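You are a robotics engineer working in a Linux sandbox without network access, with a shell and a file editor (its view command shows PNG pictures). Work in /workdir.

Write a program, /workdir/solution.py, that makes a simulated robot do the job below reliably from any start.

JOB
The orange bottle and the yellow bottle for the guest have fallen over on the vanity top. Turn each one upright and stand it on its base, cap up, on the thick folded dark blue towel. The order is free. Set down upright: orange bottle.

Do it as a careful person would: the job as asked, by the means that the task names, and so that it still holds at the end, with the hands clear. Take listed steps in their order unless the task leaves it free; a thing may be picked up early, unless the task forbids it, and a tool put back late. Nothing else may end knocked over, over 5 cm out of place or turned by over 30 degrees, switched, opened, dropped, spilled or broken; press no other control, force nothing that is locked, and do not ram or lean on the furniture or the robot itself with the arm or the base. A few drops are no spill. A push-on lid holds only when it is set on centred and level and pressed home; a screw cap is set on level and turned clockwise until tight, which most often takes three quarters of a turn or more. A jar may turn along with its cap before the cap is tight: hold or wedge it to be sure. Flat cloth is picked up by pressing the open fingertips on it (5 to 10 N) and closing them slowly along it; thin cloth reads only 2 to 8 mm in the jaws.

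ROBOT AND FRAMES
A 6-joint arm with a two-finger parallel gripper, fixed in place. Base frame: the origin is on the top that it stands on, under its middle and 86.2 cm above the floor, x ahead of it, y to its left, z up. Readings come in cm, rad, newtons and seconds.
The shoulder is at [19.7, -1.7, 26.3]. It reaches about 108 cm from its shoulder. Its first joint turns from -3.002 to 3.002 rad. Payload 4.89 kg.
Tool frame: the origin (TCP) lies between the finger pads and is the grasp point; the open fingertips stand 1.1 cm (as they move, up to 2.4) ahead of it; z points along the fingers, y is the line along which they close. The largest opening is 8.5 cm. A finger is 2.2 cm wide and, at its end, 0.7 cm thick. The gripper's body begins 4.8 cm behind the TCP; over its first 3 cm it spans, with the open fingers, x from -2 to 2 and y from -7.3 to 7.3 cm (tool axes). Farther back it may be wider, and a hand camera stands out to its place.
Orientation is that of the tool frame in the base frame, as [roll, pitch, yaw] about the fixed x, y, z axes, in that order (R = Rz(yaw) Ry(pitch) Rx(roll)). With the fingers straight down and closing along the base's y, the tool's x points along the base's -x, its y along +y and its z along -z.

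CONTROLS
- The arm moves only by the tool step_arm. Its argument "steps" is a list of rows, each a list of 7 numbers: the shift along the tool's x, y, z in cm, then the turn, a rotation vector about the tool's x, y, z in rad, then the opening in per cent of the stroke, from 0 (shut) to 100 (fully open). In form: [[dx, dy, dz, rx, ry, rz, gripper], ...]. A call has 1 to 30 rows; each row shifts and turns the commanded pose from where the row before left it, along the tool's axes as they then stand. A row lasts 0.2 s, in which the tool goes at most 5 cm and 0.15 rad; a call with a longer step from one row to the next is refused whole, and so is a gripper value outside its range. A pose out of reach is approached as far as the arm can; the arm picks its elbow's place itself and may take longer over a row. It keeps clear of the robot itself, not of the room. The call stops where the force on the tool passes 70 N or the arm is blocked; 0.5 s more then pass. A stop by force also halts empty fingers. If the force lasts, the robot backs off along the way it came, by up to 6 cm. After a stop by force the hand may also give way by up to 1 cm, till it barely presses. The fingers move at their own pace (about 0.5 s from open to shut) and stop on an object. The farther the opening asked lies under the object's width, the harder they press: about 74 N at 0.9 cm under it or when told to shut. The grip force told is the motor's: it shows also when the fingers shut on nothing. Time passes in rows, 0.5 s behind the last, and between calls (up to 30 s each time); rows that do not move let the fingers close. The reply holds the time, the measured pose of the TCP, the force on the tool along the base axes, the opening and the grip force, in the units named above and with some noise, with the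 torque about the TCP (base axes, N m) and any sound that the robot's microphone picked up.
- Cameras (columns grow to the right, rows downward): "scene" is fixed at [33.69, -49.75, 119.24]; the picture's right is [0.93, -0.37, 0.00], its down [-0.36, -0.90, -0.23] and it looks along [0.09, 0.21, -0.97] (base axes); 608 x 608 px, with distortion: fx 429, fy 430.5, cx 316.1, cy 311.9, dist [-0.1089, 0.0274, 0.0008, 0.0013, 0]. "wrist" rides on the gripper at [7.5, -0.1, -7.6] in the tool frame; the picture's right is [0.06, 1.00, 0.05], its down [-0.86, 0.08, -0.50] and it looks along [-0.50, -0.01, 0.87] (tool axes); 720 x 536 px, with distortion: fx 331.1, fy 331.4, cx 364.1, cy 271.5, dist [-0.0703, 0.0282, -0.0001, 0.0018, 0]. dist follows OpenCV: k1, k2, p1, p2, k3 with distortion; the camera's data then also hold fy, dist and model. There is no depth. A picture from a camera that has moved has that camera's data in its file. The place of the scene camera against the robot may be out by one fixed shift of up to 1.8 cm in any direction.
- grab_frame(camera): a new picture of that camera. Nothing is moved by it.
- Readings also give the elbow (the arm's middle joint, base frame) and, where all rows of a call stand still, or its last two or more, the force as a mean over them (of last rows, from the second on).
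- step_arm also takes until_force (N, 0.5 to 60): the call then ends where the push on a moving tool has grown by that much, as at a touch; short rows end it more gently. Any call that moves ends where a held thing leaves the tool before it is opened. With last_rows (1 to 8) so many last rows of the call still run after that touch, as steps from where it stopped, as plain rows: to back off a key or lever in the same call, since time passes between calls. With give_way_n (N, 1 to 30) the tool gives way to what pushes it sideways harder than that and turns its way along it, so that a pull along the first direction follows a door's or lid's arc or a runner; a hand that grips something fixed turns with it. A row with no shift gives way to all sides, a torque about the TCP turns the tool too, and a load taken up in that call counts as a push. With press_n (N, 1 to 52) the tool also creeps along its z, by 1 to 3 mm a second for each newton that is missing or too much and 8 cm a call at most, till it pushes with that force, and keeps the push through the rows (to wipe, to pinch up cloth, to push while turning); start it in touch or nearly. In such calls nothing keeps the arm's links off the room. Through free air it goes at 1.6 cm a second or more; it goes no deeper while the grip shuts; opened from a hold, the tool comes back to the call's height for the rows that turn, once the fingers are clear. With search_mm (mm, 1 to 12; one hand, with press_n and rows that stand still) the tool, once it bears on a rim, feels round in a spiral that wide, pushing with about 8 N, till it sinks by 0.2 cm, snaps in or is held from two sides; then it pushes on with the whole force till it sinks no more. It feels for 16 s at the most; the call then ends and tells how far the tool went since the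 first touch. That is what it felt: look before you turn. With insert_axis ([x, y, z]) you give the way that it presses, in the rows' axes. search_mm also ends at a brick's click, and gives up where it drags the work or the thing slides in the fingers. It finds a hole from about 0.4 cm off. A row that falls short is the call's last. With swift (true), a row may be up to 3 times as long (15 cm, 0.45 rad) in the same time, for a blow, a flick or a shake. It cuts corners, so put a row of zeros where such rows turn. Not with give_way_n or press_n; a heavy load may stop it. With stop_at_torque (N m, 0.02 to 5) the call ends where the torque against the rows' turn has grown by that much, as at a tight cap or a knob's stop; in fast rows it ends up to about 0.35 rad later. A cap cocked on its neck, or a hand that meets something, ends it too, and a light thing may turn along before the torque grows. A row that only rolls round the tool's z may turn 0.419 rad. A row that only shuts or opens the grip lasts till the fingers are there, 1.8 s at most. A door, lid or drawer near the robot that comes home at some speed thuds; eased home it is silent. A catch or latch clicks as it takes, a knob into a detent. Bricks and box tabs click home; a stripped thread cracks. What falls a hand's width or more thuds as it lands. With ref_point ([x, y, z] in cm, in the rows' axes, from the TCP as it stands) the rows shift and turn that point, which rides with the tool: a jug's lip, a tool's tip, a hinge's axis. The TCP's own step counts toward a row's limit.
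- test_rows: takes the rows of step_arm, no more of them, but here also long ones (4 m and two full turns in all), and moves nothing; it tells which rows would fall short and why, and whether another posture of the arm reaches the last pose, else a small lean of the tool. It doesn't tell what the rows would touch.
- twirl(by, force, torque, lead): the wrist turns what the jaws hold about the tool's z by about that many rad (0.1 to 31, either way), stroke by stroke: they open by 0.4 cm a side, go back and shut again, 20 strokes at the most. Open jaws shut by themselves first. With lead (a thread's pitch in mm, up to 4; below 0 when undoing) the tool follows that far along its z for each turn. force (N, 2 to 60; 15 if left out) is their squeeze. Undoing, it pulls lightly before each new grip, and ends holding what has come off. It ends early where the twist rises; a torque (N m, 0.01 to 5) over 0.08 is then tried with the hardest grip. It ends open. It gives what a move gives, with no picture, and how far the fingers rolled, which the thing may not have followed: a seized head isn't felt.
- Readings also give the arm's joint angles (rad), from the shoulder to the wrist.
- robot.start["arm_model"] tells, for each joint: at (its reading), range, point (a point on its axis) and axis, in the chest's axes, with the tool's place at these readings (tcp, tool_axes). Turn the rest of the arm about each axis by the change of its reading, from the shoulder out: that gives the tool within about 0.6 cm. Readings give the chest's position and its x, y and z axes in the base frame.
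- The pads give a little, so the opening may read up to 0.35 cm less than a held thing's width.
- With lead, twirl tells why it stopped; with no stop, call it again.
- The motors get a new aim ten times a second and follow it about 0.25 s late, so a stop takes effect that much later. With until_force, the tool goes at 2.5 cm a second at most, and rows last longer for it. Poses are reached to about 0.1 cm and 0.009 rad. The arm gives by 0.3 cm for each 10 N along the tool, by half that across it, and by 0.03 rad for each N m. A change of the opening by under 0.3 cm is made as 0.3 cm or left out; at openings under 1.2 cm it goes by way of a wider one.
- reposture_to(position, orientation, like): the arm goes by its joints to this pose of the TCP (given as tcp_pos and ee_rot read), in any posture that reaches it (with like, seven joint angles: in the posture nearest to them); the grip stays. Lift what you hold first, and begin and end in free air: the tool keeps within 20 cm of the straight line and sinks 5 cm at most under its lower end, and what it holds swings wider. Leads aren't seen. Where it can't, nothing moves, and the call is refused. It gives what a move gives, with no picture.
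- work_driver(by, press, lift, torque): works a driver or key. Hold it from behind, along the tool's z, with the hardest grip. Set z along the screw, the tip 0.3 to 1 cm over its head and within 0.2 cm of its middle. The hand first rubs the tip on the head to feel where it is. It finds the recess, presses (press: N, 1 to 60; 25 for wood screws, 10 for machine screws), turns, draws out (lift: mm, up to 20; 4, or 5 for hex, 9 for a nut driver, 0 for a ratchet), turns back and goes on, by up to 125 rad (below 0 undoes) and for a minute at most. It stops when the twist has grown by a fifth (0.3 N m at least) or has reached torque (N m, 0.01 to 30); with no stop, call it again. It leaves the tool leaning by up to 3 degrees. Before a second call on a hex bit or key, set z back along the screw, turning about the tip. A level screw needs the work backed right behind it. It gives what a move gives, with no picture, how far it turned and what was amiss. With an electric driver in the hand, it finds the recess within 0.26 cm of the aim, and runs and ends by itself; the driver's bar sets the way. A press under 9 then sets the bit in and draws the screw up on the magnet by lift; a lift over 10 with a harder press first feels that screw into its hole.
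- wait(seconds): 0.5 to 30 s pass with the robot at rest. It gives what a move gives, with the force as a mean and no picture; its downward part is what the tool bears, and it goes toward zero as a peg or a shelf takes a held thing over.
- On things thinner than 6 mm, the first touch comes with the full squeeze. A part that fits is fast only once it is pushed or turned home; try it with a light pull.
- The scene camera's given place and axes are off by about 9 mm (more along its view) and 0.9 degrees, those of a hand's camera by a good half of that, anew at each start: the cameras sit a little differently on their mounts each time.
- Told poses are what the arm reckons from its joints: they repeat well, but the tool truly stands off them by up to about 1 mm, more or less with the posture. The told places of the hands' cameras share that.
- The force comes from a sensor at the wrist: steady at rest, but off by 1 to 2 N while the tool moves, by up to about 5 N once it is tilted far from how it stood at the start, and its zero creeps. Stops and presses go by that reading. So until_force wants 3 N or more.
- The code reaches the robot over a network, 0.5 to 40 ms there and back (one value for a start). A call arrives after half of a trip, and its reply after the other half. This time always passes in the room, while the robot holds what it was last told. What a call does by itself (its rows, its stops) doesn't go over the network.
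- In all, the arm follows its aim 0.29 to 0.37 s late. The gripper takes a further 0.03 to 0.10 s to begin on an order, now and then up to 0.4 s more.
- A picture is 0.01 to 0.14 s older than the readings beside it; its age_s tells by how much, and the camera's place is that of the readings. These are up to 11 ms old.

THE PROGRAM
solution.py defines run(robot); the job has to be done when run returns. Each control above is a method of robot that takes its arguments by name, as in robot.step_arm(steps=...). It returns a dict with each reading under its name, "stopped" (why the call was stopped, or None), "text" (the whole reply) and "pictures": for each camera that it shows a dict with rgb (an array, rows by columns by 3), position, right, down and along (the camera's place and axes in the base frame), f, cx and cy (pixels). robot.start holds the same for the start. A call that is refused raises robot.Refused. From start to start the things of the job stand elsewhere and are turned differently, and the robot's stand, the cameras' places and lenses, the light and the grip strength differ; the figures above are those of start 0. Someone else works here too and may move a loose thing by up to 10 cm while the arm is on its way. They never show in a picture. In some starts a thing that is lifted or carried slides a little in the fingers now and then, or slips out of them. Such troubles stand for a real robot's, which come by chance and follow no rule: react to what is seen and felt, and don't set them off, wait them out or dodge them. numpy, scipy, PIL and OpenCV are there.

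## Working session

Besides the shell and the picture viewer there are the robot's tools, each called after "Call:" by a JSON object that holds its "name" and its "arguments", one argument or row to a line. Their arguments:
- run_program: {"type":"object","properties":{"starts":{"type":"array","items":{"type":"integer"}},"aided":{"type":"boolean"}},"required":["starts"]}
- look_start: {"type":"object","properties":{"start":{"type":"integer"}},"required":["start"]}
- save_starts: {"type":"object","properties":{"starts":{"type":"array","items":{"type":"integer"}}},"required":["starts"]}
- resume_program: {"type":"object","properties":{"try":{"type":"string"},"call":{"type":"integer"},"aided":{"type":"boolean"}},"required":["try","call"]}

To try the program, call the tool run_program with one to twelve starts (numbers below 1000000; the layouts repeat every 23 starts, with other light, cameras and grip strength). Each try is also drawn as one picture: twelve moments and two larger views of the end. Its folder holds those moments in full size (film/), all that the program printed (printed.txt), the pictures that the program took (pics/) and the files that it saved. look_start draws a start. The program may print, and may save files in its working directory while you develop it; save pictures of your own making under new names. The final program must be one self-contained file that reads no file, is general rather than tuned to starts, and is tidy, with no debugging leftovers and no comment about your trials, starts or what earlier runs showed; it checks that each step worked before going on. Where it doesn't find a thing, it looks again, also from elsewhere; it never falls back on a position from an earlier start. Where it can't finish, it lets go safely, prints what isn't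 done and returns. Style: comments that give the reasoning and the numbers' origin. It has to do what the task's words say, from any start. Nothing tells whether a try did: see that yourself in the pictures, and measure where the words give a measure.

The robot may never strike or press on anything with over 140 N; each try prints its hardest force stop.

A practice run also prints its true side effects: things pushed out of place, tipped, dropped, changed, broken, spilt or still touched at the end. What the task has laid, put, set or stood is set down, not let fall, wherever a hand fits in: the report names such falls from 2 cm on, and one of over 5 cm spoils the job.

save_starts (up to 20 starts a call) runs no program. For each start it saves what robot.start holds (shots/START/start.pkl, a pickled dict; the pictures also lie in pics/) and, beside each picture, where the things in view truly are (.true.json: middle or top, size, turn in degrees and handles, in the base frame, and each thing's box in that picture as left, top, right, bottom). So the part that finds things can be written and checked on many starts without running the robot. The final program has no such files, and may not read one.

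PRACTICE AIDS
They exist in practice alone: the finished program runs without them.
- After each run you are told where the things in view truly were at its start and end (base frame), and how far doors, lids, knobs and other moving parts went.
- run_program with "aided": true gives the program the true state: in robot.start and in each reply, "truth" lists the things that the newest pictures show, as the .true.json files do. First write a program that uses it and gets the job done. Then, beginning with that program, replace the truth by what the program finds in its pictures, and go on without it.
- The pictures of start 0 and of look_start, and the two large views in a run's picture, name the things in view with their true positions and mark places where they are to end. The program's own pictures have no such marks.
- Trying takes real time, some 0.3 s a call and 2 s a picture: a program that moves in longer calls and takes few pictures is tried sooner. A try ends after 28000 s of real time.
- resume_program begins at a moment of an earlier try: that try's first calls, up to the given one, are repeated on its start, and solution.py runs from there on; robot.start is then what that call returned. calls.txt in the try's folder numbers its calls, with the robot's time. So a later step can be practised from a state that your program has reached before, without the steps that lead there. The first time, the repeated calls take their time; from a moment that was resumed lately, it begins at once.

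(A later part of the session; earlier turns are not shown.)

```bash
cd /workdir && ls && wc -l src/*.py && cat src/a_geo.py
```

```text
__pycache__
build.sh
dev
pics
runs
shots
solution.py
src
start0
tmp
  161 src/a_geo.py
  216 src/b_view.py
  286 src/c_bottle.py
  204 src/d_room.py
  196 src/e_plan.py
   89 src/f_arm.py
  216 src/g_job.py
 1368 total
"""Stand the orange and the yellow bottle upright on the folded dark blue towel.

The hand camera surveys the vanity top. The survey pictures calibrate that
camera, give a height map of whatever stands about, and show the towel and the
bottles, whose outlines are fitted with a shape model. Each bottle, lying or
standing, is then gripped, turned upright, pressed into the soft towel to make
itself a seat, and let go. Every step is checked by grip, force or picture, and
a bottle that has moved, slipped or leans is looked for and taken again.

Lengths are in cm, angles in rad, forces in N; places are in the base frame.
"""
import copy
import itertools
from dataclasses import dataclass

import cv2
import numpy as np
from scipy import ndimage
from scipy.interpolate import PchipInterpolator
from scipy.optimize import least_squares
from scipy.spatial import cKDTree
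from scipy.spatial.distance import cdist
from scipy.spatial.transform import Rotation

UP = np.array([0.0, 0.0, 1.0])
DEG = np.pi / 180
OPEN = 8.5  # the gripper's largest opening


# ---------------------------------------------------------------- geometry

def unit(v):
    v = np.asarray(v, float)
    return v / np.maximum(np.linalg.norm(v, axis=-1, keepdims=True), 1e-12)


def level(v):
    """The horizontal part of a vector."""
    return np.asarray(v, float) * [1, 1, 0]


def heading(angle):
    return np.stack([np.cos(angle), np.sin(angle), np.zeros_like(angle)], axis=-1)


def turn(rotvec):
    return Rotation.from_rotvec(np.array(rotvec, float)).as_matrix()


def turn_vector(matrix):
    return Rotation.from_matrix(np.array(matrix)).as_rotvec()


def turn_between(a, b):
    """The smallest rotation vector that takes direction a to direction b."""
    axis = np.cross(a, b)
    return unit(axis) * np.arctan2(np.linalg.norm(axis), a @ b)


def axes_from(z, x_hint):
    z = unit(z)
    x = unit(x_hint - z * (z @ x_hint))
    return np.column_stack([x, np.cross(z, x), z])


def grid_of(*ranges):
    return np.stack(np.meshgrid(*ranges, indexing="ij"), axis=-1).astype(float)


class Pose:
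    """A place p and axes R (as columns), or an array of such."""

    def __init__(self, p, R):
        shape = np.broadcast_shapes(np.shape(p)[:-1], np.shape(R)[:-2])
        self.p = np.broadcast_to(np.asarray(p, float), shape + (3,))
        self.R = np.broadcast_to(np.asarray(R, float), shape + (3, 3))

    @staticmethod
    def join(poses):
        return Pose(np.concatenate([pose.p.reshape(-1, 3) for pose in poses]),
                    np.concatenate([pose.R.reshape(-1, 3, 3) for pose in poses]))

    def __len__(self):
        return len(self.p)

    def __getitem__(self, k):
        return Pose(self.p[k], self.R[k])

    def __matmul__(self, other):
        return Pose(self.p + (self.R @ other.p[..., None])[..., 0], self.R @ other.R)

    def inverse(self):
        back = np.swapaxes(self.R, -1, -2)
        return Pose(-(back @ self.p[..., None])[..., 0], back)

    def apply(self, points):
        return points @ np.swapaxes(self.R, -1, -2) + (self.p if self.p.ndim == 1 else self.p[:, None])

    def shifted(self, by):
        return Pose(self.p + by, self.R)

    def backed(self, by):
        return self.shifted(-by * self.R[..., 2])

    def off(self, other):
        """Distance and angle to another pose."""
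        return np.linalg.norm(other.p - self.p), np.linalg.norm(turn_vector(self.R.T @ other.R))


# -------------------------------------------------------------- kinematics

# Link sizes as robot.start["arm_model"] gives them.
HUB = np.array([6.0, 0.0, 26.3])  # where the first two joint axes cross
UPPER_ARM, FOREARM, WRIST_SIDE, WRIST_LINK, TOOL_LENGTH = 42.5, 39.2, 13.4, 10.0, 24.2
# The six moving joints' ranges from the same model, less a margin. The fifth
# is kept positive, so that the wrist never passes through its singular pose.
JOINT_LOW = np.array([-2.94, -1.63, 0.12, -1.12, 0.15, -3.03])
JOINT_HIGH = np.array([2.94, 1.93, 2.83, 4.73, 2.94, 3.03])


def joints_for(poses):
    """Joint angles (elbow up) for each tool pose; NaN where it is out of reach."""
    p, R = poses.p.reshape(-1, 3), poses.R.reshape(-1, 3, 3)
    x, y, z = R[:, :, 0], R[:, :, 1], R[:, :, 2]
    wrist = p - TOOL_LENGTH * z - HUB
    with np.errstate(invalid="ignore"):
        q1 = np.arctan2(wrist[:, 1], wrist[:, 0]) - np.arcsin(WRIST_SIDE / np.hypot(wrist[:, 0], wrist[:, 1]))
        out = np.column_stack([np.cos(q1), np.sin(q1), 0 * q1])
        side = np.cross(UP, out)
        link = unit(np.cross(z, side))
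        reach = ((wrist - WRIST_LINK * link) * out).sum(1)
        rise = wrist[:, 2] - WRIST_LINK * link[:, 2]
        q3 = np.arccos((reach ** 2 + rise ** 2 - UPPER_ARM ** 2 - FOREARM ** 2) / (2 * UPPER_ARM * FOREARM))
        q2 = np.arctan2(reach, rise) - np.arctan2(FOREARM * np.sin(q3), UPPER_ARM + FOREARM * np.cos(q3))
        q4 = q2 + q3 + np.arctan2(link[:, 2], (link * out).sum(1))
        q4 = (q4 + 1.33) % (2 * np.pi) - 1.33  # wrapped in the gap of that joint's range
        q5 = np.arccos((z * side).sum(1))
        q6 = np.arctan2((link * y).sum(1), -(link * x).sum(1))
        q = np.column_stack([q1, q2, q3, q4, q5, q6])
        q[~((q > JOINT_LOW) & (q < JOINT_HIGH)).all(1)] = np.nan
    return q


def skeleton(q):
    """For rows of joint angles: the arm's side axis, elbow, forearm end, wrist and tool axes."""
    q1, q2, q3, q4, q5, q6 = (q[:, k, None] for k in range(6))
    out = np.cos(q1) * [1, 0, 0] + np.sin(q1) * [0, 1, 0]
    side = np.cross(UP, out)
    elbow = HUB + UPPER_ARM * (np.sin(q2) * out + np.cos(q2) * UP)
    cuff = elbow + FOREARM * (np.sin(q2 + q3) * out + np.cos(q2 + q3) * UP)
    link = np.cos(q4 - q2 - q3) * out + np.sin(q4 - q2 - q3) * UP
    wrist = cuff + WRIST_SIDE * side + WRIST_LINK * link
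    z = np.sin(q5) * np.cross(side, link) + np.cos(q5) * side
    x = -np.cos(q6) * link - np.sin(q6) * np.cross(z, link)
    return side, elbow, cuff, wrist, np.stack([x, np.cross(z, x), z], axis=2)


def poses_at(q):
    _, _, _, wrist, R = skeleton(q)
    return Pose(wrist + TOOL_LENGTH * R[:, :, 2], R)
```

```bash
cd /workdir && cat src/b_view.py src/c_bottle.py
```

```text
# ---------------------------------------------------------------- pictures

def finger_tip(width):
    """How far the fingertips stand ahead of the TCP: they swing from 2.4 (shut) to 1.1 (open)."""
    return 2.4 - 1.3 * (width / OPEN) ** 2


def finger_boxes(width):
    """Corners (low, high) of boxes round the +y finger in the tool frame, at an opening."""
    inner, tip = width / 2, finger_tip(width)
    return [((-1.1, inner, tip - 3.8), (1.1, inner + 0.9, tip)),
            ((-1.4, inner, tip - 5.9), (1.4, inner + 2.6, tip - 3.6)),
            ((-2.0, 0.0, -8.0), (2.0, 6.3 + width / 8.5, -4.8))]


class View:
    """A picture freed of lens distortion, with its camera's pose and colour maps."""

    def __init__(self, picture, tool=None, width=None):
        rgb = np.ascontiguousarray(picture["rgb"], np.uint8)
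        lens = np.array([[picture["f"], 0, picture["cx"]],
                         [0, picture.get("fy", picture["f"]), picture["cy"]], [0, 0, 1]], float)
        border = 20  # straightening the barrel distortion pushes the rim outward
        self.K = lens + [[0, 0, border], [0, 0, border], [0, 0, 0]]
        self.size = (rgb.shape[1] + 2 * border, rgb.shape[0] + 2 * border)
        dist = np.asarray(picture.get("dist", np.zeros(5)), float)
        mx, my = cv2.initUndistortRectifyMap(lens, dist, None, self.K, self.size, cv2.CV_32FC1)
        self.rgb = cv2.remap(rgb, mx, my, cv2.INTER_CUBIC, borderMode=cv2.BORDER_REPLICATE)
        clear = ((mx > 2) & (my > 2) & (mx < rgb.shape[1] - 3) & (my < rgb.shape[0] - 3)).astype(np.uint8)
        self.told = Pose(picture["position"], axes_from(picture["along"], np.asarray(picture["right"], float)))
        self.pose = self.told
        self.tool = tool
        if tool is not None:
            self._blank_fingers(clear, width)
        self.clear = clear > 0  # pixels that show the room
        self._maps = {}

    def _blank_fingers(self, clear, width):
        """The fingers are the dark, grey pixels near where the fingers must be."""
        near = np.zeros_like(clear)
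        for (low, high), sign in itertools.product(finger_boxes(width), (1, -1)):
            corners = np.array(list(itertools.product(*zip(np.subtract(low, 0.7), np.add(high, 0.7)))))
            uv, depth = self.project(self.tool.apply(corners * [1, sign, 1]))
            cv2.fillConvexPoly(near, cv2.convexHull(uv[depth > 0.3].astype(np.int32)), 1)
        smooth = cv2.blur(self.rgb, (3, 3)).astype(int)
        grey = (np.ptp(smooth, axis=2) < 0.3 * smooth.max(2) + 8) & (smooth.max(2) < 110)
        fingers = cv2.morphologyEx(near * grey, cv2.MORPH_OPEN, np.ones((7, 7), np.uint8))  # not cords or shadows
        fingers = cv2.morphologyEx(fingers, cv2.MORPH_CLOSE, np.ones((31, 31), np.uint8))  # with the pads' light edges
        clear[cv2.dilate(fingers, np.ones((7, 7), np.uint8)) > 0] = 0

    def project(self, points):
        local = (points - self.pose.p) @ self.pose.R
        depth = local[..., 2]
        return local[..., :2] / np.maximum(depth, 0.3)[..., None] * self.K[[0, 1], [0, 1]] + self.K[:2, 2], depth

    def local_rays(self, uv):
        flat = (np.asarray(uv, float) - self.K[:2, 2]) / self.K[[0, 1], [0, 1]]
        return np.concatenate([flat, np.ones_like(flat[..., :1])], axis=-1)

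    def at_height(self, uv, z):
        """Where the rays through these pixels meet the level z."""
        rays = self.local_rays(uv) @ self.pose.R.T
        return self.pose.p + rays * ((z - self.pose.p[2]) / np.minimum(rays[..., 2], -1e-3))[..., None]

    def sample(self, image, uv):
        """The image at these pixels, interpolated; zero outside the picture."""
        return ndimage.map_coordinates(image, [uv[..., 1], uv[..., 0]], order=1, output=np.float32)

    def shows(self, uv, depth):
        return (depth > 1.5) & (self.sample(self.clear.view(np.uint8), uv) > 0.99)

    def balanced(self):
        """The picture with the colour cast taken out; the white top comes to about 1."""
        if "balanced" not in self._maps:
            rgb = cv2.GaussianBlur(self.rgb.astype(np.float32), (0, 0), 0.8)
            some = rgb[::4, ::4][self.clear[::4, ::4]]
            some = some[(np.ptp(some, axis=1) < 0.3 * some.max(1)) & (some.max(1) < 250)]
            white = np.full(3, 160.0)
            if len(some) > 100:
                white = np.median(some[some.min(1) >= np.percentile(some.min(1), 75)], axis=0)
            self._maps["balanced"] = (rgb / np.maximum(white, 20)).astype(np.float32)
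        return self._maps["balanced"]

    def colour(self, name):
        """Mask of the pixels that have one of COLOURS."""
        if name not in self._maps:
            hue, saturation, value = cv2.split(cv2.cvtColor(self.balanced(), cv2.COLOR_RGB2HSV))
            low, high, least = COLOURS[name]
            chroma = saturation * value * ((hue > low) & (hue < high) & (saturation > least))
            # A blurred edge lies where the colour has fallen to half, whatever is behind it.
            mask = (chroma > 0.09) & (chroma > 0.5 * cv2.dilate(chroma, np.ones((5, 5), np.uint8)))
            self._maps[name] = cv2.morphologyEx(mask.astype(np.uint8), cv2.MORPH_OPEN, np.ones((3, 3), np.uint8))
        return self._maps[name]

    def blueness(self):
        """The saturation of blue pixels, zero for all others."""
        hue, saturation, value = cv2.split(cv2.cvtColor(self.balanced(), cv2.COLOR_RGB2HSV))
        return saturation * ((hue > 205) & (hue < 240) & (value > 0.1))


# Hue range (degrees) and least saturation, as measured in balanced pictures.
COLOURS = {"orange": (8, 37, 0.55), "yellow": (40, 66, 0.55)}


def calibrate(views):
    """The small pose by which the hand camera sits off its told place.

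    Rays to one feature from two survey poses meet only if the camera's seat is
    right, and the hand is turned differently for each picture.
    """
    sift, matcher = cv2.SIFT_create(1200, contrastThreshold=0.015), cv2.BFMatcher()
    found = []
    for view in views:
        inner = cv2.erode(view.clear.astype(np.uint8), np.ones((15, 15), np.uint8))
        found.append(sift.detectAndCompute(cv2.cvtColor(view.rgb, cv2.COLOR_RGB2GRAY), inner))

    def miss(seat, a, b, rays_a, rays_b):
        pose_a, pose_b = a.told @ seat, b.told @ seat
        base = unit(pose_b.p - pose_a.p)
        ra, rb = rays_a @ pose_a.R.T, rays_b @ pose_b.R.T
        na, nb = np.cross(base, ra), np.cross(base, rb)
        return a.K[0, 0] * (na * rb).sum(1) / np.sqrt((na ** 2).sum(1) + (nb ** 2).sum(1) + 1e-9)  # pixels

    def seat_of(x):
        return Pose(x[:3], turn(x[3:]))

    pairs = []
    for i, j in itertools.combinations(range(len(views)), 2):
        (keys_a, marks_a), (keys_b, marks_b) = found[i], found[j]
        if len(keys_a) < 10 or len(keys_b) < 10:
            continue
        good = [m for m, n in matcher.knnMatch(marks_a, marks_b, k=2) if m.distance < 0.75 * n.distance]
        if len(good) >= 10:
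            rays_a = unit(views[i].local_rays([keys_a[m.queryIdx].pt for m in good]))
            rays_b = unit(views[j].local_rays([keys_b[m.trainIdx].pt for m in good]))
            sane = np.abs(miss(seat_of(np.zeros(6)), views[i], views[j], rays_a, rays_b)) < 12
            pairs.append((views[i], views[j], rays_a[sane], rays_b[sane]))
    spread = np.array([0.4] * 3 + [0.5 * DEG] * 3)  # the told error of the camera's place and axes
    x = np.zeros(6)
    for softness in (2.0, 0.4):
        x = least_squares(lambda y: np.concatenate([miss(seat_of(y), *pair) for pair in pairs] + [0.3 * y / spread]),
                          x, x_scale=spread, loss="cauchy", f_scale=softness).x
    return seat_of(x)


def height_image(view, others):
    """Height at every second pixel (NaN if unsure), by sweeping level planes through neighbouring views."""
    half = np.array([[0.5, 0, -0.25], [0, 0.5, -0.25], [0, 0, 1]])
    size = (view.size[0] // 2, view.size[1] // 2)

    def small(v):
        rgb = cv2.resize(v.rgb, size, interpolation=cv2.INTER_AREA).astype(np.float32)
        # Mostly the blue channel: it also parts yellow and orange from white.
        grey = rgb @ np.float32([0.2, 0.3, 0.5])
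        return grey - grey.mean(), cv2.erode(cv2.resize(v.clear.astype(np.uint8), size), np.ones((9, 9), np.uint8))

    def mean(image):
        return cv2.blur(image, (7, 7))

    def plane_to_image(v, z):
        return half @ v.K @ v.pose.R.T @ np.column_stack([[1, 0, 0], [0, 1, 0], z * UP - v.pose.p])

    heights = np.arange(-4.0, 32.0, 0.75)
    own, own_clear = small(view)
    own_mean = mean(own)
    own_var = mean(own * own) - own_mean ** 2
    smalls = [small(other) for other in others]
    score = np.zeros((len(heights),) + own.shape, np.float32)
    for k, z in enumerate(heights):
        back = np.linalg.inv(plane_to_image(view, z))
        total, count = np.zeros_like(own), np.zeros_like(own)
        for other, (image, clear) in zip(others, smalls):
            warp = plane_to_image(other, z) @ back
            moved = cv2.warpPerspective(image, warp, size, flags=cv2.INTER_LINEAR | cv2.WARP_INVERSE_MAP)
            seen = cv2.warpPerspective(clear, warp, size, flags=cv2.INTER_NEAREST | cv2.WARP_INVERSE_MAP)
            moved_mean = mean(moved)
            spread = np.sqrt((own_var + 1) * (np.maximum(mean(moved * moved) - moved_mean ** 2, 0) + 1))
            total += seen * np.maximum((mean(own * moved) - own_mean * moved_mean) / spread, 0)
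            count += seen
        score[k] = total / np.maximum(count, 2)  # one neighbour alone is no proof
    best = score.argmax(0)
    peak = score.max(0)
    rival = np.where(np.abs(np.arange(len(heights))[:, None, None] - best) > 4, score, 0).max(0)
    sure = (own_clear > 0) & (peak > 0.7) & (peak - rival > 0.12) & (best > 0) & (best < len(heights) - 1)
    # True surfaces give connected patches of like height; false matches give specks.
    patches = np.where(sure, best, -9).astype(np.int16)
    cv2.filterSpeckles(patches, -9, 25, 1)
    v, u = np.nonzero(patches >= 0)
    k = best[v, u]
    below, at, above = score[k - 1, v, u], score[k, v, u], score[k + 1, v, u]
    z = np.full(own.shape, np.nan)
    z[v, u] = heights[k] + 0.75 * (above - below) / (2 * (2 * at - above - below) + 1e-6)
    return z


def surface_points(views):
    """Points on the things in view, kept where other views agree rather than see through them."""
    images = []
    for view in views:
        others = sorted((v for v in views if v is not view), key=lambda v: np.linalg.norm(v.pose.p - view.pose.p))
        images.append(height_image(view, others[:4]))
    kept = []
    for view, image in zip(views, images):
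        v, u = np.nonzero(np.isfinite(image))
        points = view.at_height(np.column_stack([u, v]) * 2 + 0.5, image[v, u])
        votes = np.zeros(len(points))
        for other, other_image in zip(views, images):
            if other is not view:
                uv = (other.project(points)[0] - 0.5) / 2
                z = ndimage.map_coordinates(other_image, [uv[:, 1], uv[:, 0]], order=0, cval=np.nan)
                votes += np.abs(z - points[:, 2]) < 1.0
                votes -= 0.7 * (z < points[:, 2] - 4)
        kept.append(points[votes >= 1])
    return np.concatenate(kept)


# ----------------------------------------------------------------- bottles

class Shape:
    """A flattened bottle of unit length (foot to the flip lid's seam): z is its axis, x its wide side.

    profile: rows of height, half width, half thickness and squareness of the
    section (2 is an ellipse). labels: for the +y and the -y face, the lower
    and upper end of the white label and the part of the width that it covers.
    """

    def __init__(self, colour, usual_length, profile, labels, coloured_up_to):
        self.colour, self.usual_length = colour, usual_length
        profile = np.array(profile)
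        self.section = PchipInterpolator(profile[:, 0], profile[:, 1:])
        self.top = profile[-1, 0]
        heights = np.unique(np.concatenate([profile[:, 0], np.arange(0.05, self.top, 0.025)]).round(3))
        angles = np.linspace(0, 2 * np.pi, 48, endpoint=False)
        self.rings = np.array([self.surface(h, angles) for h in heights])
        self.normals = np.array([self.normal(h, angles) for h in heights])
        # The rims are listed twice, the second time with the normal of the end face.
        self.rings = np.concatenate([self.rings[:1], self.rings, self.rings[-1:]])
        self.normals = np.concatenate([0 * self.normals[:1] - UP, self.normals, 0 * self.normals[:1] + UP])
        x, y, z = np.moveaxis(self.rings, 2, 0)
        self.coloured = z <= coloured_up_to
        borders = []
        for face, (low, high, part) in zip((1, -1), labels):
            self.coloured &= ~((y * face > 0) & (z > low) & (z < high) & (np.abs(x) < part * x.max(1, keepdims=True)))
            edge = np.arccos(part ** (self.section(0.3)[2] / 2))
            borders += [(h, face * a, face * way, 0) for h in np.arange(low + 0.03, high - 0.02, 0.04)
                        for a, way in ((edge, 1), (np.pi - edge, -1))]
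            borders += [(high, face * a, 0, -1) for a in np.linspace(edge + 0.2, np.pi - edge - 0.2, 9)]
        if coloured_up_to < self.top:
            borders += [(coloured_up_to, a, 0, 0.1) for a in angles[::2]]
        # Points where label or cap begin: place, surface normal, and the way out of the colour.
        self.borders = np.array([(self.surface(h, a), self.normal(h, a),
                                  unit(self.surface(h + 0.01 * dh, a + 0.01 * da) - self.surface(h, a)))
                                 for h, a, da, dh in borders])
        self.coarse_skin, self.fine_skin = self.skin(13, 12), self.skin(42, 48)

    def skin(self, rows, columns):
        """The coloured patches of the surface: their places, and normals as long as their areas."""
        angles = np.linspace(0, 2 * np.pi, columns, endpoint=False)
        corners = np.array([self.surface(h, angles) for h in np.linspace(0, self.top, rows + 1)])
        corners = np.concatenate([corners[:1] * UP, corners, corners[-1:] * UP])
        beside = np.roll(corners, -1, 1)
        places = (corners[:-1] + corners[1:] + beside[:-1] + beside[1:]).reshape(-1, 3) / 4
        areas = np.cross(beside[1:] - corners[:-1], corners[1:] - beside[:-1]).reshape(-1, 3) / 2
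        coloured = self.coloured.ravel()[cKDTree(self.rings.reshape(-1, 3)).query(places)[1]]
        return places[coloured], areas[coloured]

    def surface(self, height, angle):
        a, b, squareness = self.section(height)
        c, s = np.cos(angle), np.sin(angle)
        return np.stack([a * np.sign(c) * np.abs(c) ** (2 / squareness),
                         b * np.sign(s) * np.abs(s) ** (2 / squareness), height + 0 * c], axis=-1)

    def normal(self, height, angle):
        around = self.surface(height, angle + 0.05) - self.surface(height, angle - 0.05)
        along = self.surface(min(height + 0.004, self.top), angle) - self.surface(max(height - 0.004, 0), angle)
        return unit(np.cross(around, along))


# Proportions measured from calibrated pictures of the two bottles. Their size is fitted anew each time.
ORANGE = Shape("orange", 18.0,
               [(0.0, 0.180, 0.107, 2.55), (0.02, 0.188, 0.112, 2.55), (0.15, 0.192, 0.115, 2.55),
                (0.38, 0.177, 0.109, 2.55), (0.62, 0.193, 0.116, 2.55), (0.70, 0.185, 0.109, 2.55),
                (0.80, 0.140, 0.094, 2.35), (0.90, 0.096, 0.096, 2.0), (0.915, 0.099, 0.097, 2.0),
                (0.92, 0.110, 0.110, 2.0), (1.05, 0.110, 0.110, 2.0)],
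               labels=[(0.27, 0.60, 0.93), (0.11, 0.535, 0.91)], coloured_up_to=0.912)
YELLOW = Shape("yellow", 20.0,
               [(0.0, 0.184, 0.102, 2.5), (0.02, 0.190, 0.109, 2.5), (0.38, 0.195, 0.112, 2.5),
                (0.68, 0.192, 0.110, 2.5), (0.75, 0.181, 0.101, 2.5), (0.82, 0.135, 0.090, 2.3),
                (0.90, 0.090, 0.092, 2.0), (0.915, 0.098, 0.098, 2.0),
                (0.92, 0.099, 0.099, 2.0), (1.044, 0.099, 0.099, 2.0)],
               labels=[(0.09, 0.63, 0.91), (0.11, 0.575, 0.85)], coloured_up_to=1.1)

MASK_SHRINK = 0.4  # pixels by which a colour mask falls short of the true edge
LOOSE = [3, 3, 3, 0.4, 0.4, 0.4, 0.1]  # how far off a rough guess may be; see Bottle.fitted
FINE = (0.7, 0.5, 0.4, 0.3, 0.3)  # how far from the outline a good guess looks for edges, round by round
GOOD_MATCH = 0.6  # the bottles reach 0.75 and more, other things of their colour stay under 0.5


class Bottle:
    """A shape at a pose (origin in the middle of its foot), with a length."""

    def __init__(self, shape, pose, length):
        self.shape, self.pose, self.length = shape, pose, length

    @property
    def axis(self):
        return self.pose.R[:, 2]

    @property
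    def lean(self):
        return np.arccos(np.clip(self.axis[2], -1, 1))

    @property
    def middle(self):
        return self.on_axis(0.5)

    def on_axis(self, height):
        return self.pose.p + self.axis * height * self.length

    def at(self, pose):
        return Bottle(self.shape, pose, self.length)

    def points(self):
        return self.pose.apply(self.shape.rings * self.length)

    def balls(self):
        """Balls (x, y, z, radius) that fill the bottle, in its own frame."""
        body = [(x, 0, h, 0.115) for x in (-0.08, 0.08) for h in np.linspace(0.08, 0.7, 6)]
        return np.array(body + [(0, 0, h, 0.115) for h in (0.83, 0.96)]) * self.length

    def gap_to(self, other):
        """How far foot or cap are from those of another pose of this bottle."""
        return max(np.linalg.norm(self.on_axis(h) - other.on_axis(h)) for h in (0, 1))

    def outline(self, view):
        """Points where the colour should end in a view, with the outward direction in the picture."""
        shape, points = self.shape, self.points()
        normals = shape.normals @ self.pose.R.T
        facing = (normals * unit(view.pose.p - points)).sum(2)
        places, ways = [], []
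        for along in (0, 1):  # the contour runs where the surface turns away from the camera
            ahead = [np.roll(a, -1, along) for a in (facing, points, normals, shape.coloured)]
            crossed = (facing * ahead[0] < 0) & shape.coloured & ahead[3]
            crossed[-1] = False
            part = (facing[crossed] / (facing[crossed] - ahead[0][crossed]))[:, None]
            places.append(points[crossed] * (1 - part) + ahead[1][crossed] * part)
            ways.append(normals[crossed] * (1 - part) + ahead[2][crossed] * part)
        contour = sum(map(len, places))
        border = self.pose.apply(shape.borders[:, 0] * self.length)
        shown = ((shape.borders[:, 1] @ self.pose.R.T) * unit(view.pose.p - border)).sum(1) > 0
        places = np.concatenate(places + [border[shown]])
        ways = np.concatenate(ways + [shape.borders[shown, 2] @ self.pose.R.T])
        uv, depth = view.project(places)
        outward = unit(view.project(places + 0.01 * ways)[0] - uv)
        body = np.zeros(view.clear.shape, np.uint8)
        ring_uv, ring_depth = view.project(points)
        for k in np.nonzero(np.minimum(ring_depth[1:].min(1), ring_depth[:-1].min(1)) > 0.5)[0]:
            cv2.fillConvexPoly(body, cv2.convexHull(ring_uv[k:k + 2].reshape(-1, 2).round().astype(np.int32)), 1)
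        hidden = (view.sample(body, uv + 2.5 * outward) > 0.5) & (np.arange(len(uv)) < contour)
        # A strip of colour under 5 pixels wide, as beside a label, is lost in the blur.
        apart = uv[None] - uv[:, None]
        inward, sideways = -(apart * outward[:, None]).sum(2), (apart * outward[:, None, ::-1]) @ [1, -1]
        spacing = 0.03 * self.length * view.K[0, 0] / np.maximum(depth, 1)[:, None]
        thin = ((outward @ outward.T < -0.5) & (np.abs(inward) < 5) & (np.abs(sideways) < spacing)).any(1)
        keep = view.shows(uv + 3 * outward, depth) & view.shows(uv - 3 * outward, depth) & ~hidden & ~thin
        return places[keep], uv[keep], depth[keep], outward[keep]

    def misses(self, view, reach):
        """The outline, and how many pixels outward of it the colour really ends (NaN: not within reach cm)."""
        places, uv, depth, outward = self.outline(view)
        span = np.clip(reach * view.K[0, 0] / depth, 2.0, 90.0)
        steps = np.linspace(-1, 1, 31) * span[:, None]
        along = uv[:, None] + steps[..., None] * outward[:, None]
        colour = view.sample(view.colour(self.shape.colour), along) - 0.5
        ends = (colour[:, :-1] > 0) & (colour[:, 1:] <= 0) & view.shows(along[:, 1:], depth[:, None])
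        k = np.where(ends, np.abs(steps[:, :-1] + steps[:, 1:]), np.inf).argmin(1)
        rows = np.arange(len(k))
        inside, outside = colour[rows, k], colour[rows, k + 1]
        miss = steps[rows, k] + inside / np.maximum(inside - outside, 1e-6) * span / 15 + MASK_SHRINK
        return places, uv, depth, outward, np.where(ends.any(1), miss, np.nan)

    def match(self, views):
        """The part of the outline that these views confirm to within 2.5 mm."""
        found = [hit for view in views for hit in np.isfinite(self.misses(view, 0.25)[-1])]
        return sum(found) / (len(found) + 5)

    def overlap(self, views):
        return overlaps(self.shape.colour, self.shape.fine_skin,
                        self.middle[None], self.pose.R[None], np.array([self.length]), views)[0]

    def fitted(self, views, spread, axes=np.eye(3), reaches=(2.5, 2.0, 1.5, 1.0, 0.7, 0.5, 0.4, 0.3, 0.3)):
        """The pose and length near these that best fit the outline to the views.

        spread tells how far off they may be: shift and turn along the given
        axes, then the length's relative error.
        """
        trust = np.zeros((7, 7))
        trust[:3, :3] = trust[3:6, 3:6] = axes.T
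        trust[6, 6] = 1
        trust /= np.array(spread)[:, None]
        bottle = self
        for reach in reaches:
            drift = np.concatenate([bottle.middle - self.middle, turn_vector(bottle.pose.R @ self.pose.R.T),
                                    [np.log(bottle.length / self.length)]])
            rows, values = [trust], [-trust @ drift]
            for view in views:
                places, uv, depth, outward, miss = bottle.misses(view, reach)
                # A point's shift along this direction is what moves the outline outward.
                flat = view.local_rays(uv)[:, :2]
                across = np.column_stack([outward, -(outward * flat).sum(1)]) @ view.pose.R.T
                pixel = depth / view.K[0, 0]
                error = 2 * np.hypot(0.7 * pixel, 0.04)  # doubled, as neighbours err alike
                weight = 1 / error / np.sqrt(1 + (miss * pixel / np.maximum(0.3 * reach, pixel)) ** 2)
                arm = places - bottle.middle
                found = np.isfinite(miss)
                rows.append((np.column_stack([across, np.cross(arm, across), (arm * across).sum(1)])
                             * weight[:, None])[found])
                values.append((miss * pixel * weight)[found])
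            step = np.linalg.lstsq(np.concatenate(rows), np.concatenate(values), rcond=None)[0]
            R, length = turn(step[3:6]) @ bottle.pose.R, bottle.length * np.exp(np.clip(step[6], -0.2, 0.2))
            bottle = Bottle(self.shape, Pose(bottle.middle + step[:3] - 0.5 * length * R[:, 2], R), length)
        return bottle



def overlaps(colour, skin, middles, axes, lengths, views):
    """For many guessed bottles: how much of their colour the views confirm, less what they deny (cm2 a view)."""
    places, areas = skin
    points = middles[:, None] + (places - 0.5 * UP) @ axes.transpose(0, 2, 1) * lengths[:, None, None]
    areas = areas @ axes.transpose(0, 2, 1) * lengths[:, None, None] ** 2
    total = np.zeros(len(middles))
    for view in views:
        uv, _ = view.project(points)
        vote = view.sample((2 * view.colour(colour).astype(np.int8) - 1) * view.clear, uv)
        total += (vote * np.maximum((areas * unit(view.pose.p - points)).sum(2), 0)).sum(1)
    return total / len(views)


def colour_clumps(colour, views, grid):
    """The largest clumps of grid points that have this colour in most of the views showing them."""
    shown, coloured = np.zeros(grid.shape[:3]), np.zeros(grid.shape[:3])
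    for view in views:
        uv, depth = view.project(grid)
        shows = view.shows(uv, depth)
        shown += shows
        coloured += shows * view.sample(cv2.dilate(view.colour(colour), np.ones((5, 5), np.uint8)), uv)
    clumps, count = ndimage.label((coloured > 1.5) & (coloured > 0.7 * shown), np.ones((3, 3, 3)))
    weights = ndimage.sum(coloured ** 2, clumps, np.arange(1, count + 1))
    return [grid[clumps == k + 1] for k in np.argsort(-weights)[:5]]


def nearest_views(views, place, count):
    seeing = [view for view in views if view.shows(*view.project(place[None]))[0]]
    return sorted(seeing, key=lambda view: np.linalg.norm(view.pose.p - place))[:count]


def guess_bottle(shape, clump, views):
    """A rough pose for a bottle at a clump of colour: many random poses, the best of which are varied ever less."""
    random, count = np.random.default_rng(0), 4000
    tilts = random.choice([0, np.pi / 2, np.pi / 2], count) + random.normal(0, 0.25, count)  # standing or lying
    angles = np.column_stack([random.uniform(0, 2 * np.pi, count), tilts, random.uniform(0, 2 * np.pi, count)])
    axes = Rotation.from_euler("ZYZ", angles).as_matrix()
    lengths = shape.usual_length * random.uniform(0.87, 1.13, count)
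    middles = random.choice(clump, count) + axes[:, :, 2] * (random.uniform(-0.4, 0.5, count) * lengths)[:, None]
    for spread in (1.2, 1.0, 0.8, 0.6, 0.4, 0.3):
        best = np.repeat(np.argsort(-overlaps(shape.colour, shape.coarse_skin, middles, axes, lengths, views))[:40], 20)
        noise = random.normal(0, spread, (len(best), 7))
        noise[::20] = 0
        middles = middles[best] + noise[:, :3] * [0.7, 0.7, 1.2]
        axes = axes[best] @ Rotation.from_rotvec(noise[:, 3:6] * [0.12, 0.12, 0.4]).as_matrix()
        lengths = np.clip(lengths[best] + 0.6 * noise[:, 6], 0.8 * shape.usual_length, 1.2 * shape.usual_length)
    scores = overlaps(shape.colour, shape.coarse_skin, middles, axes, lengths, views)
    k = scores.argmax()
    return middles[k], axes[k], lengths[k], scores[k]


def find_bottle(shape, views, grid):
    """The bottle of this shape that the views show among the grid's points, or None."""
    found = []
    for clump in colour_clumps(shape.colour, views, grid):
        if any(np.linalg.norm(clump.mean(0) - bottle.middle) < 0.5 * bottle.length for _, bottle in found):
            continue
        near = nearest_views(views, clump.mean(0), 4)
        if len(near) < 2:
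            continue
        middle, axes, length, overlap = guess_bottle(shape, clump, near)
        if overlap < 12:
            continue
        # A bottle looks much the same end for end or rolled over, so each of these is fitted too.
        fits = []
        for flip, roll in itertools.product((0, np.pi), np.arange(6) * np.pi / 3):
            R = axes @ turn([flip, 0, 0]) @ turn([0, 0, roll])
            fits.append(Bottle(shape, Pose(middle - 0.5 * length * R[:, 2], R), length))
        for keep, reaches in ((4, (2.0, 1.5, 1.0, 0.7)), (1, (1.5, 1.0, 1.0) + FINE)):
            fits = [fit.fitted(near, LOOSE, reaches=reaches) for fit in fits]
            fits = sorted(fits, key=lambda fit: -fit.overlap(near) * fit.match(near))[:keep]
        best = fits[0]
        match, overlap = best.match(near), best.overlap(near)
        if 0.78 < best.length / shape.usual_length < 1.22 and match > GOOD_MATCH and overlap > 12:
            found.append((match * overlap, best))
    return max(found, key=lambda entry: entry[0])[1] if found else None
```

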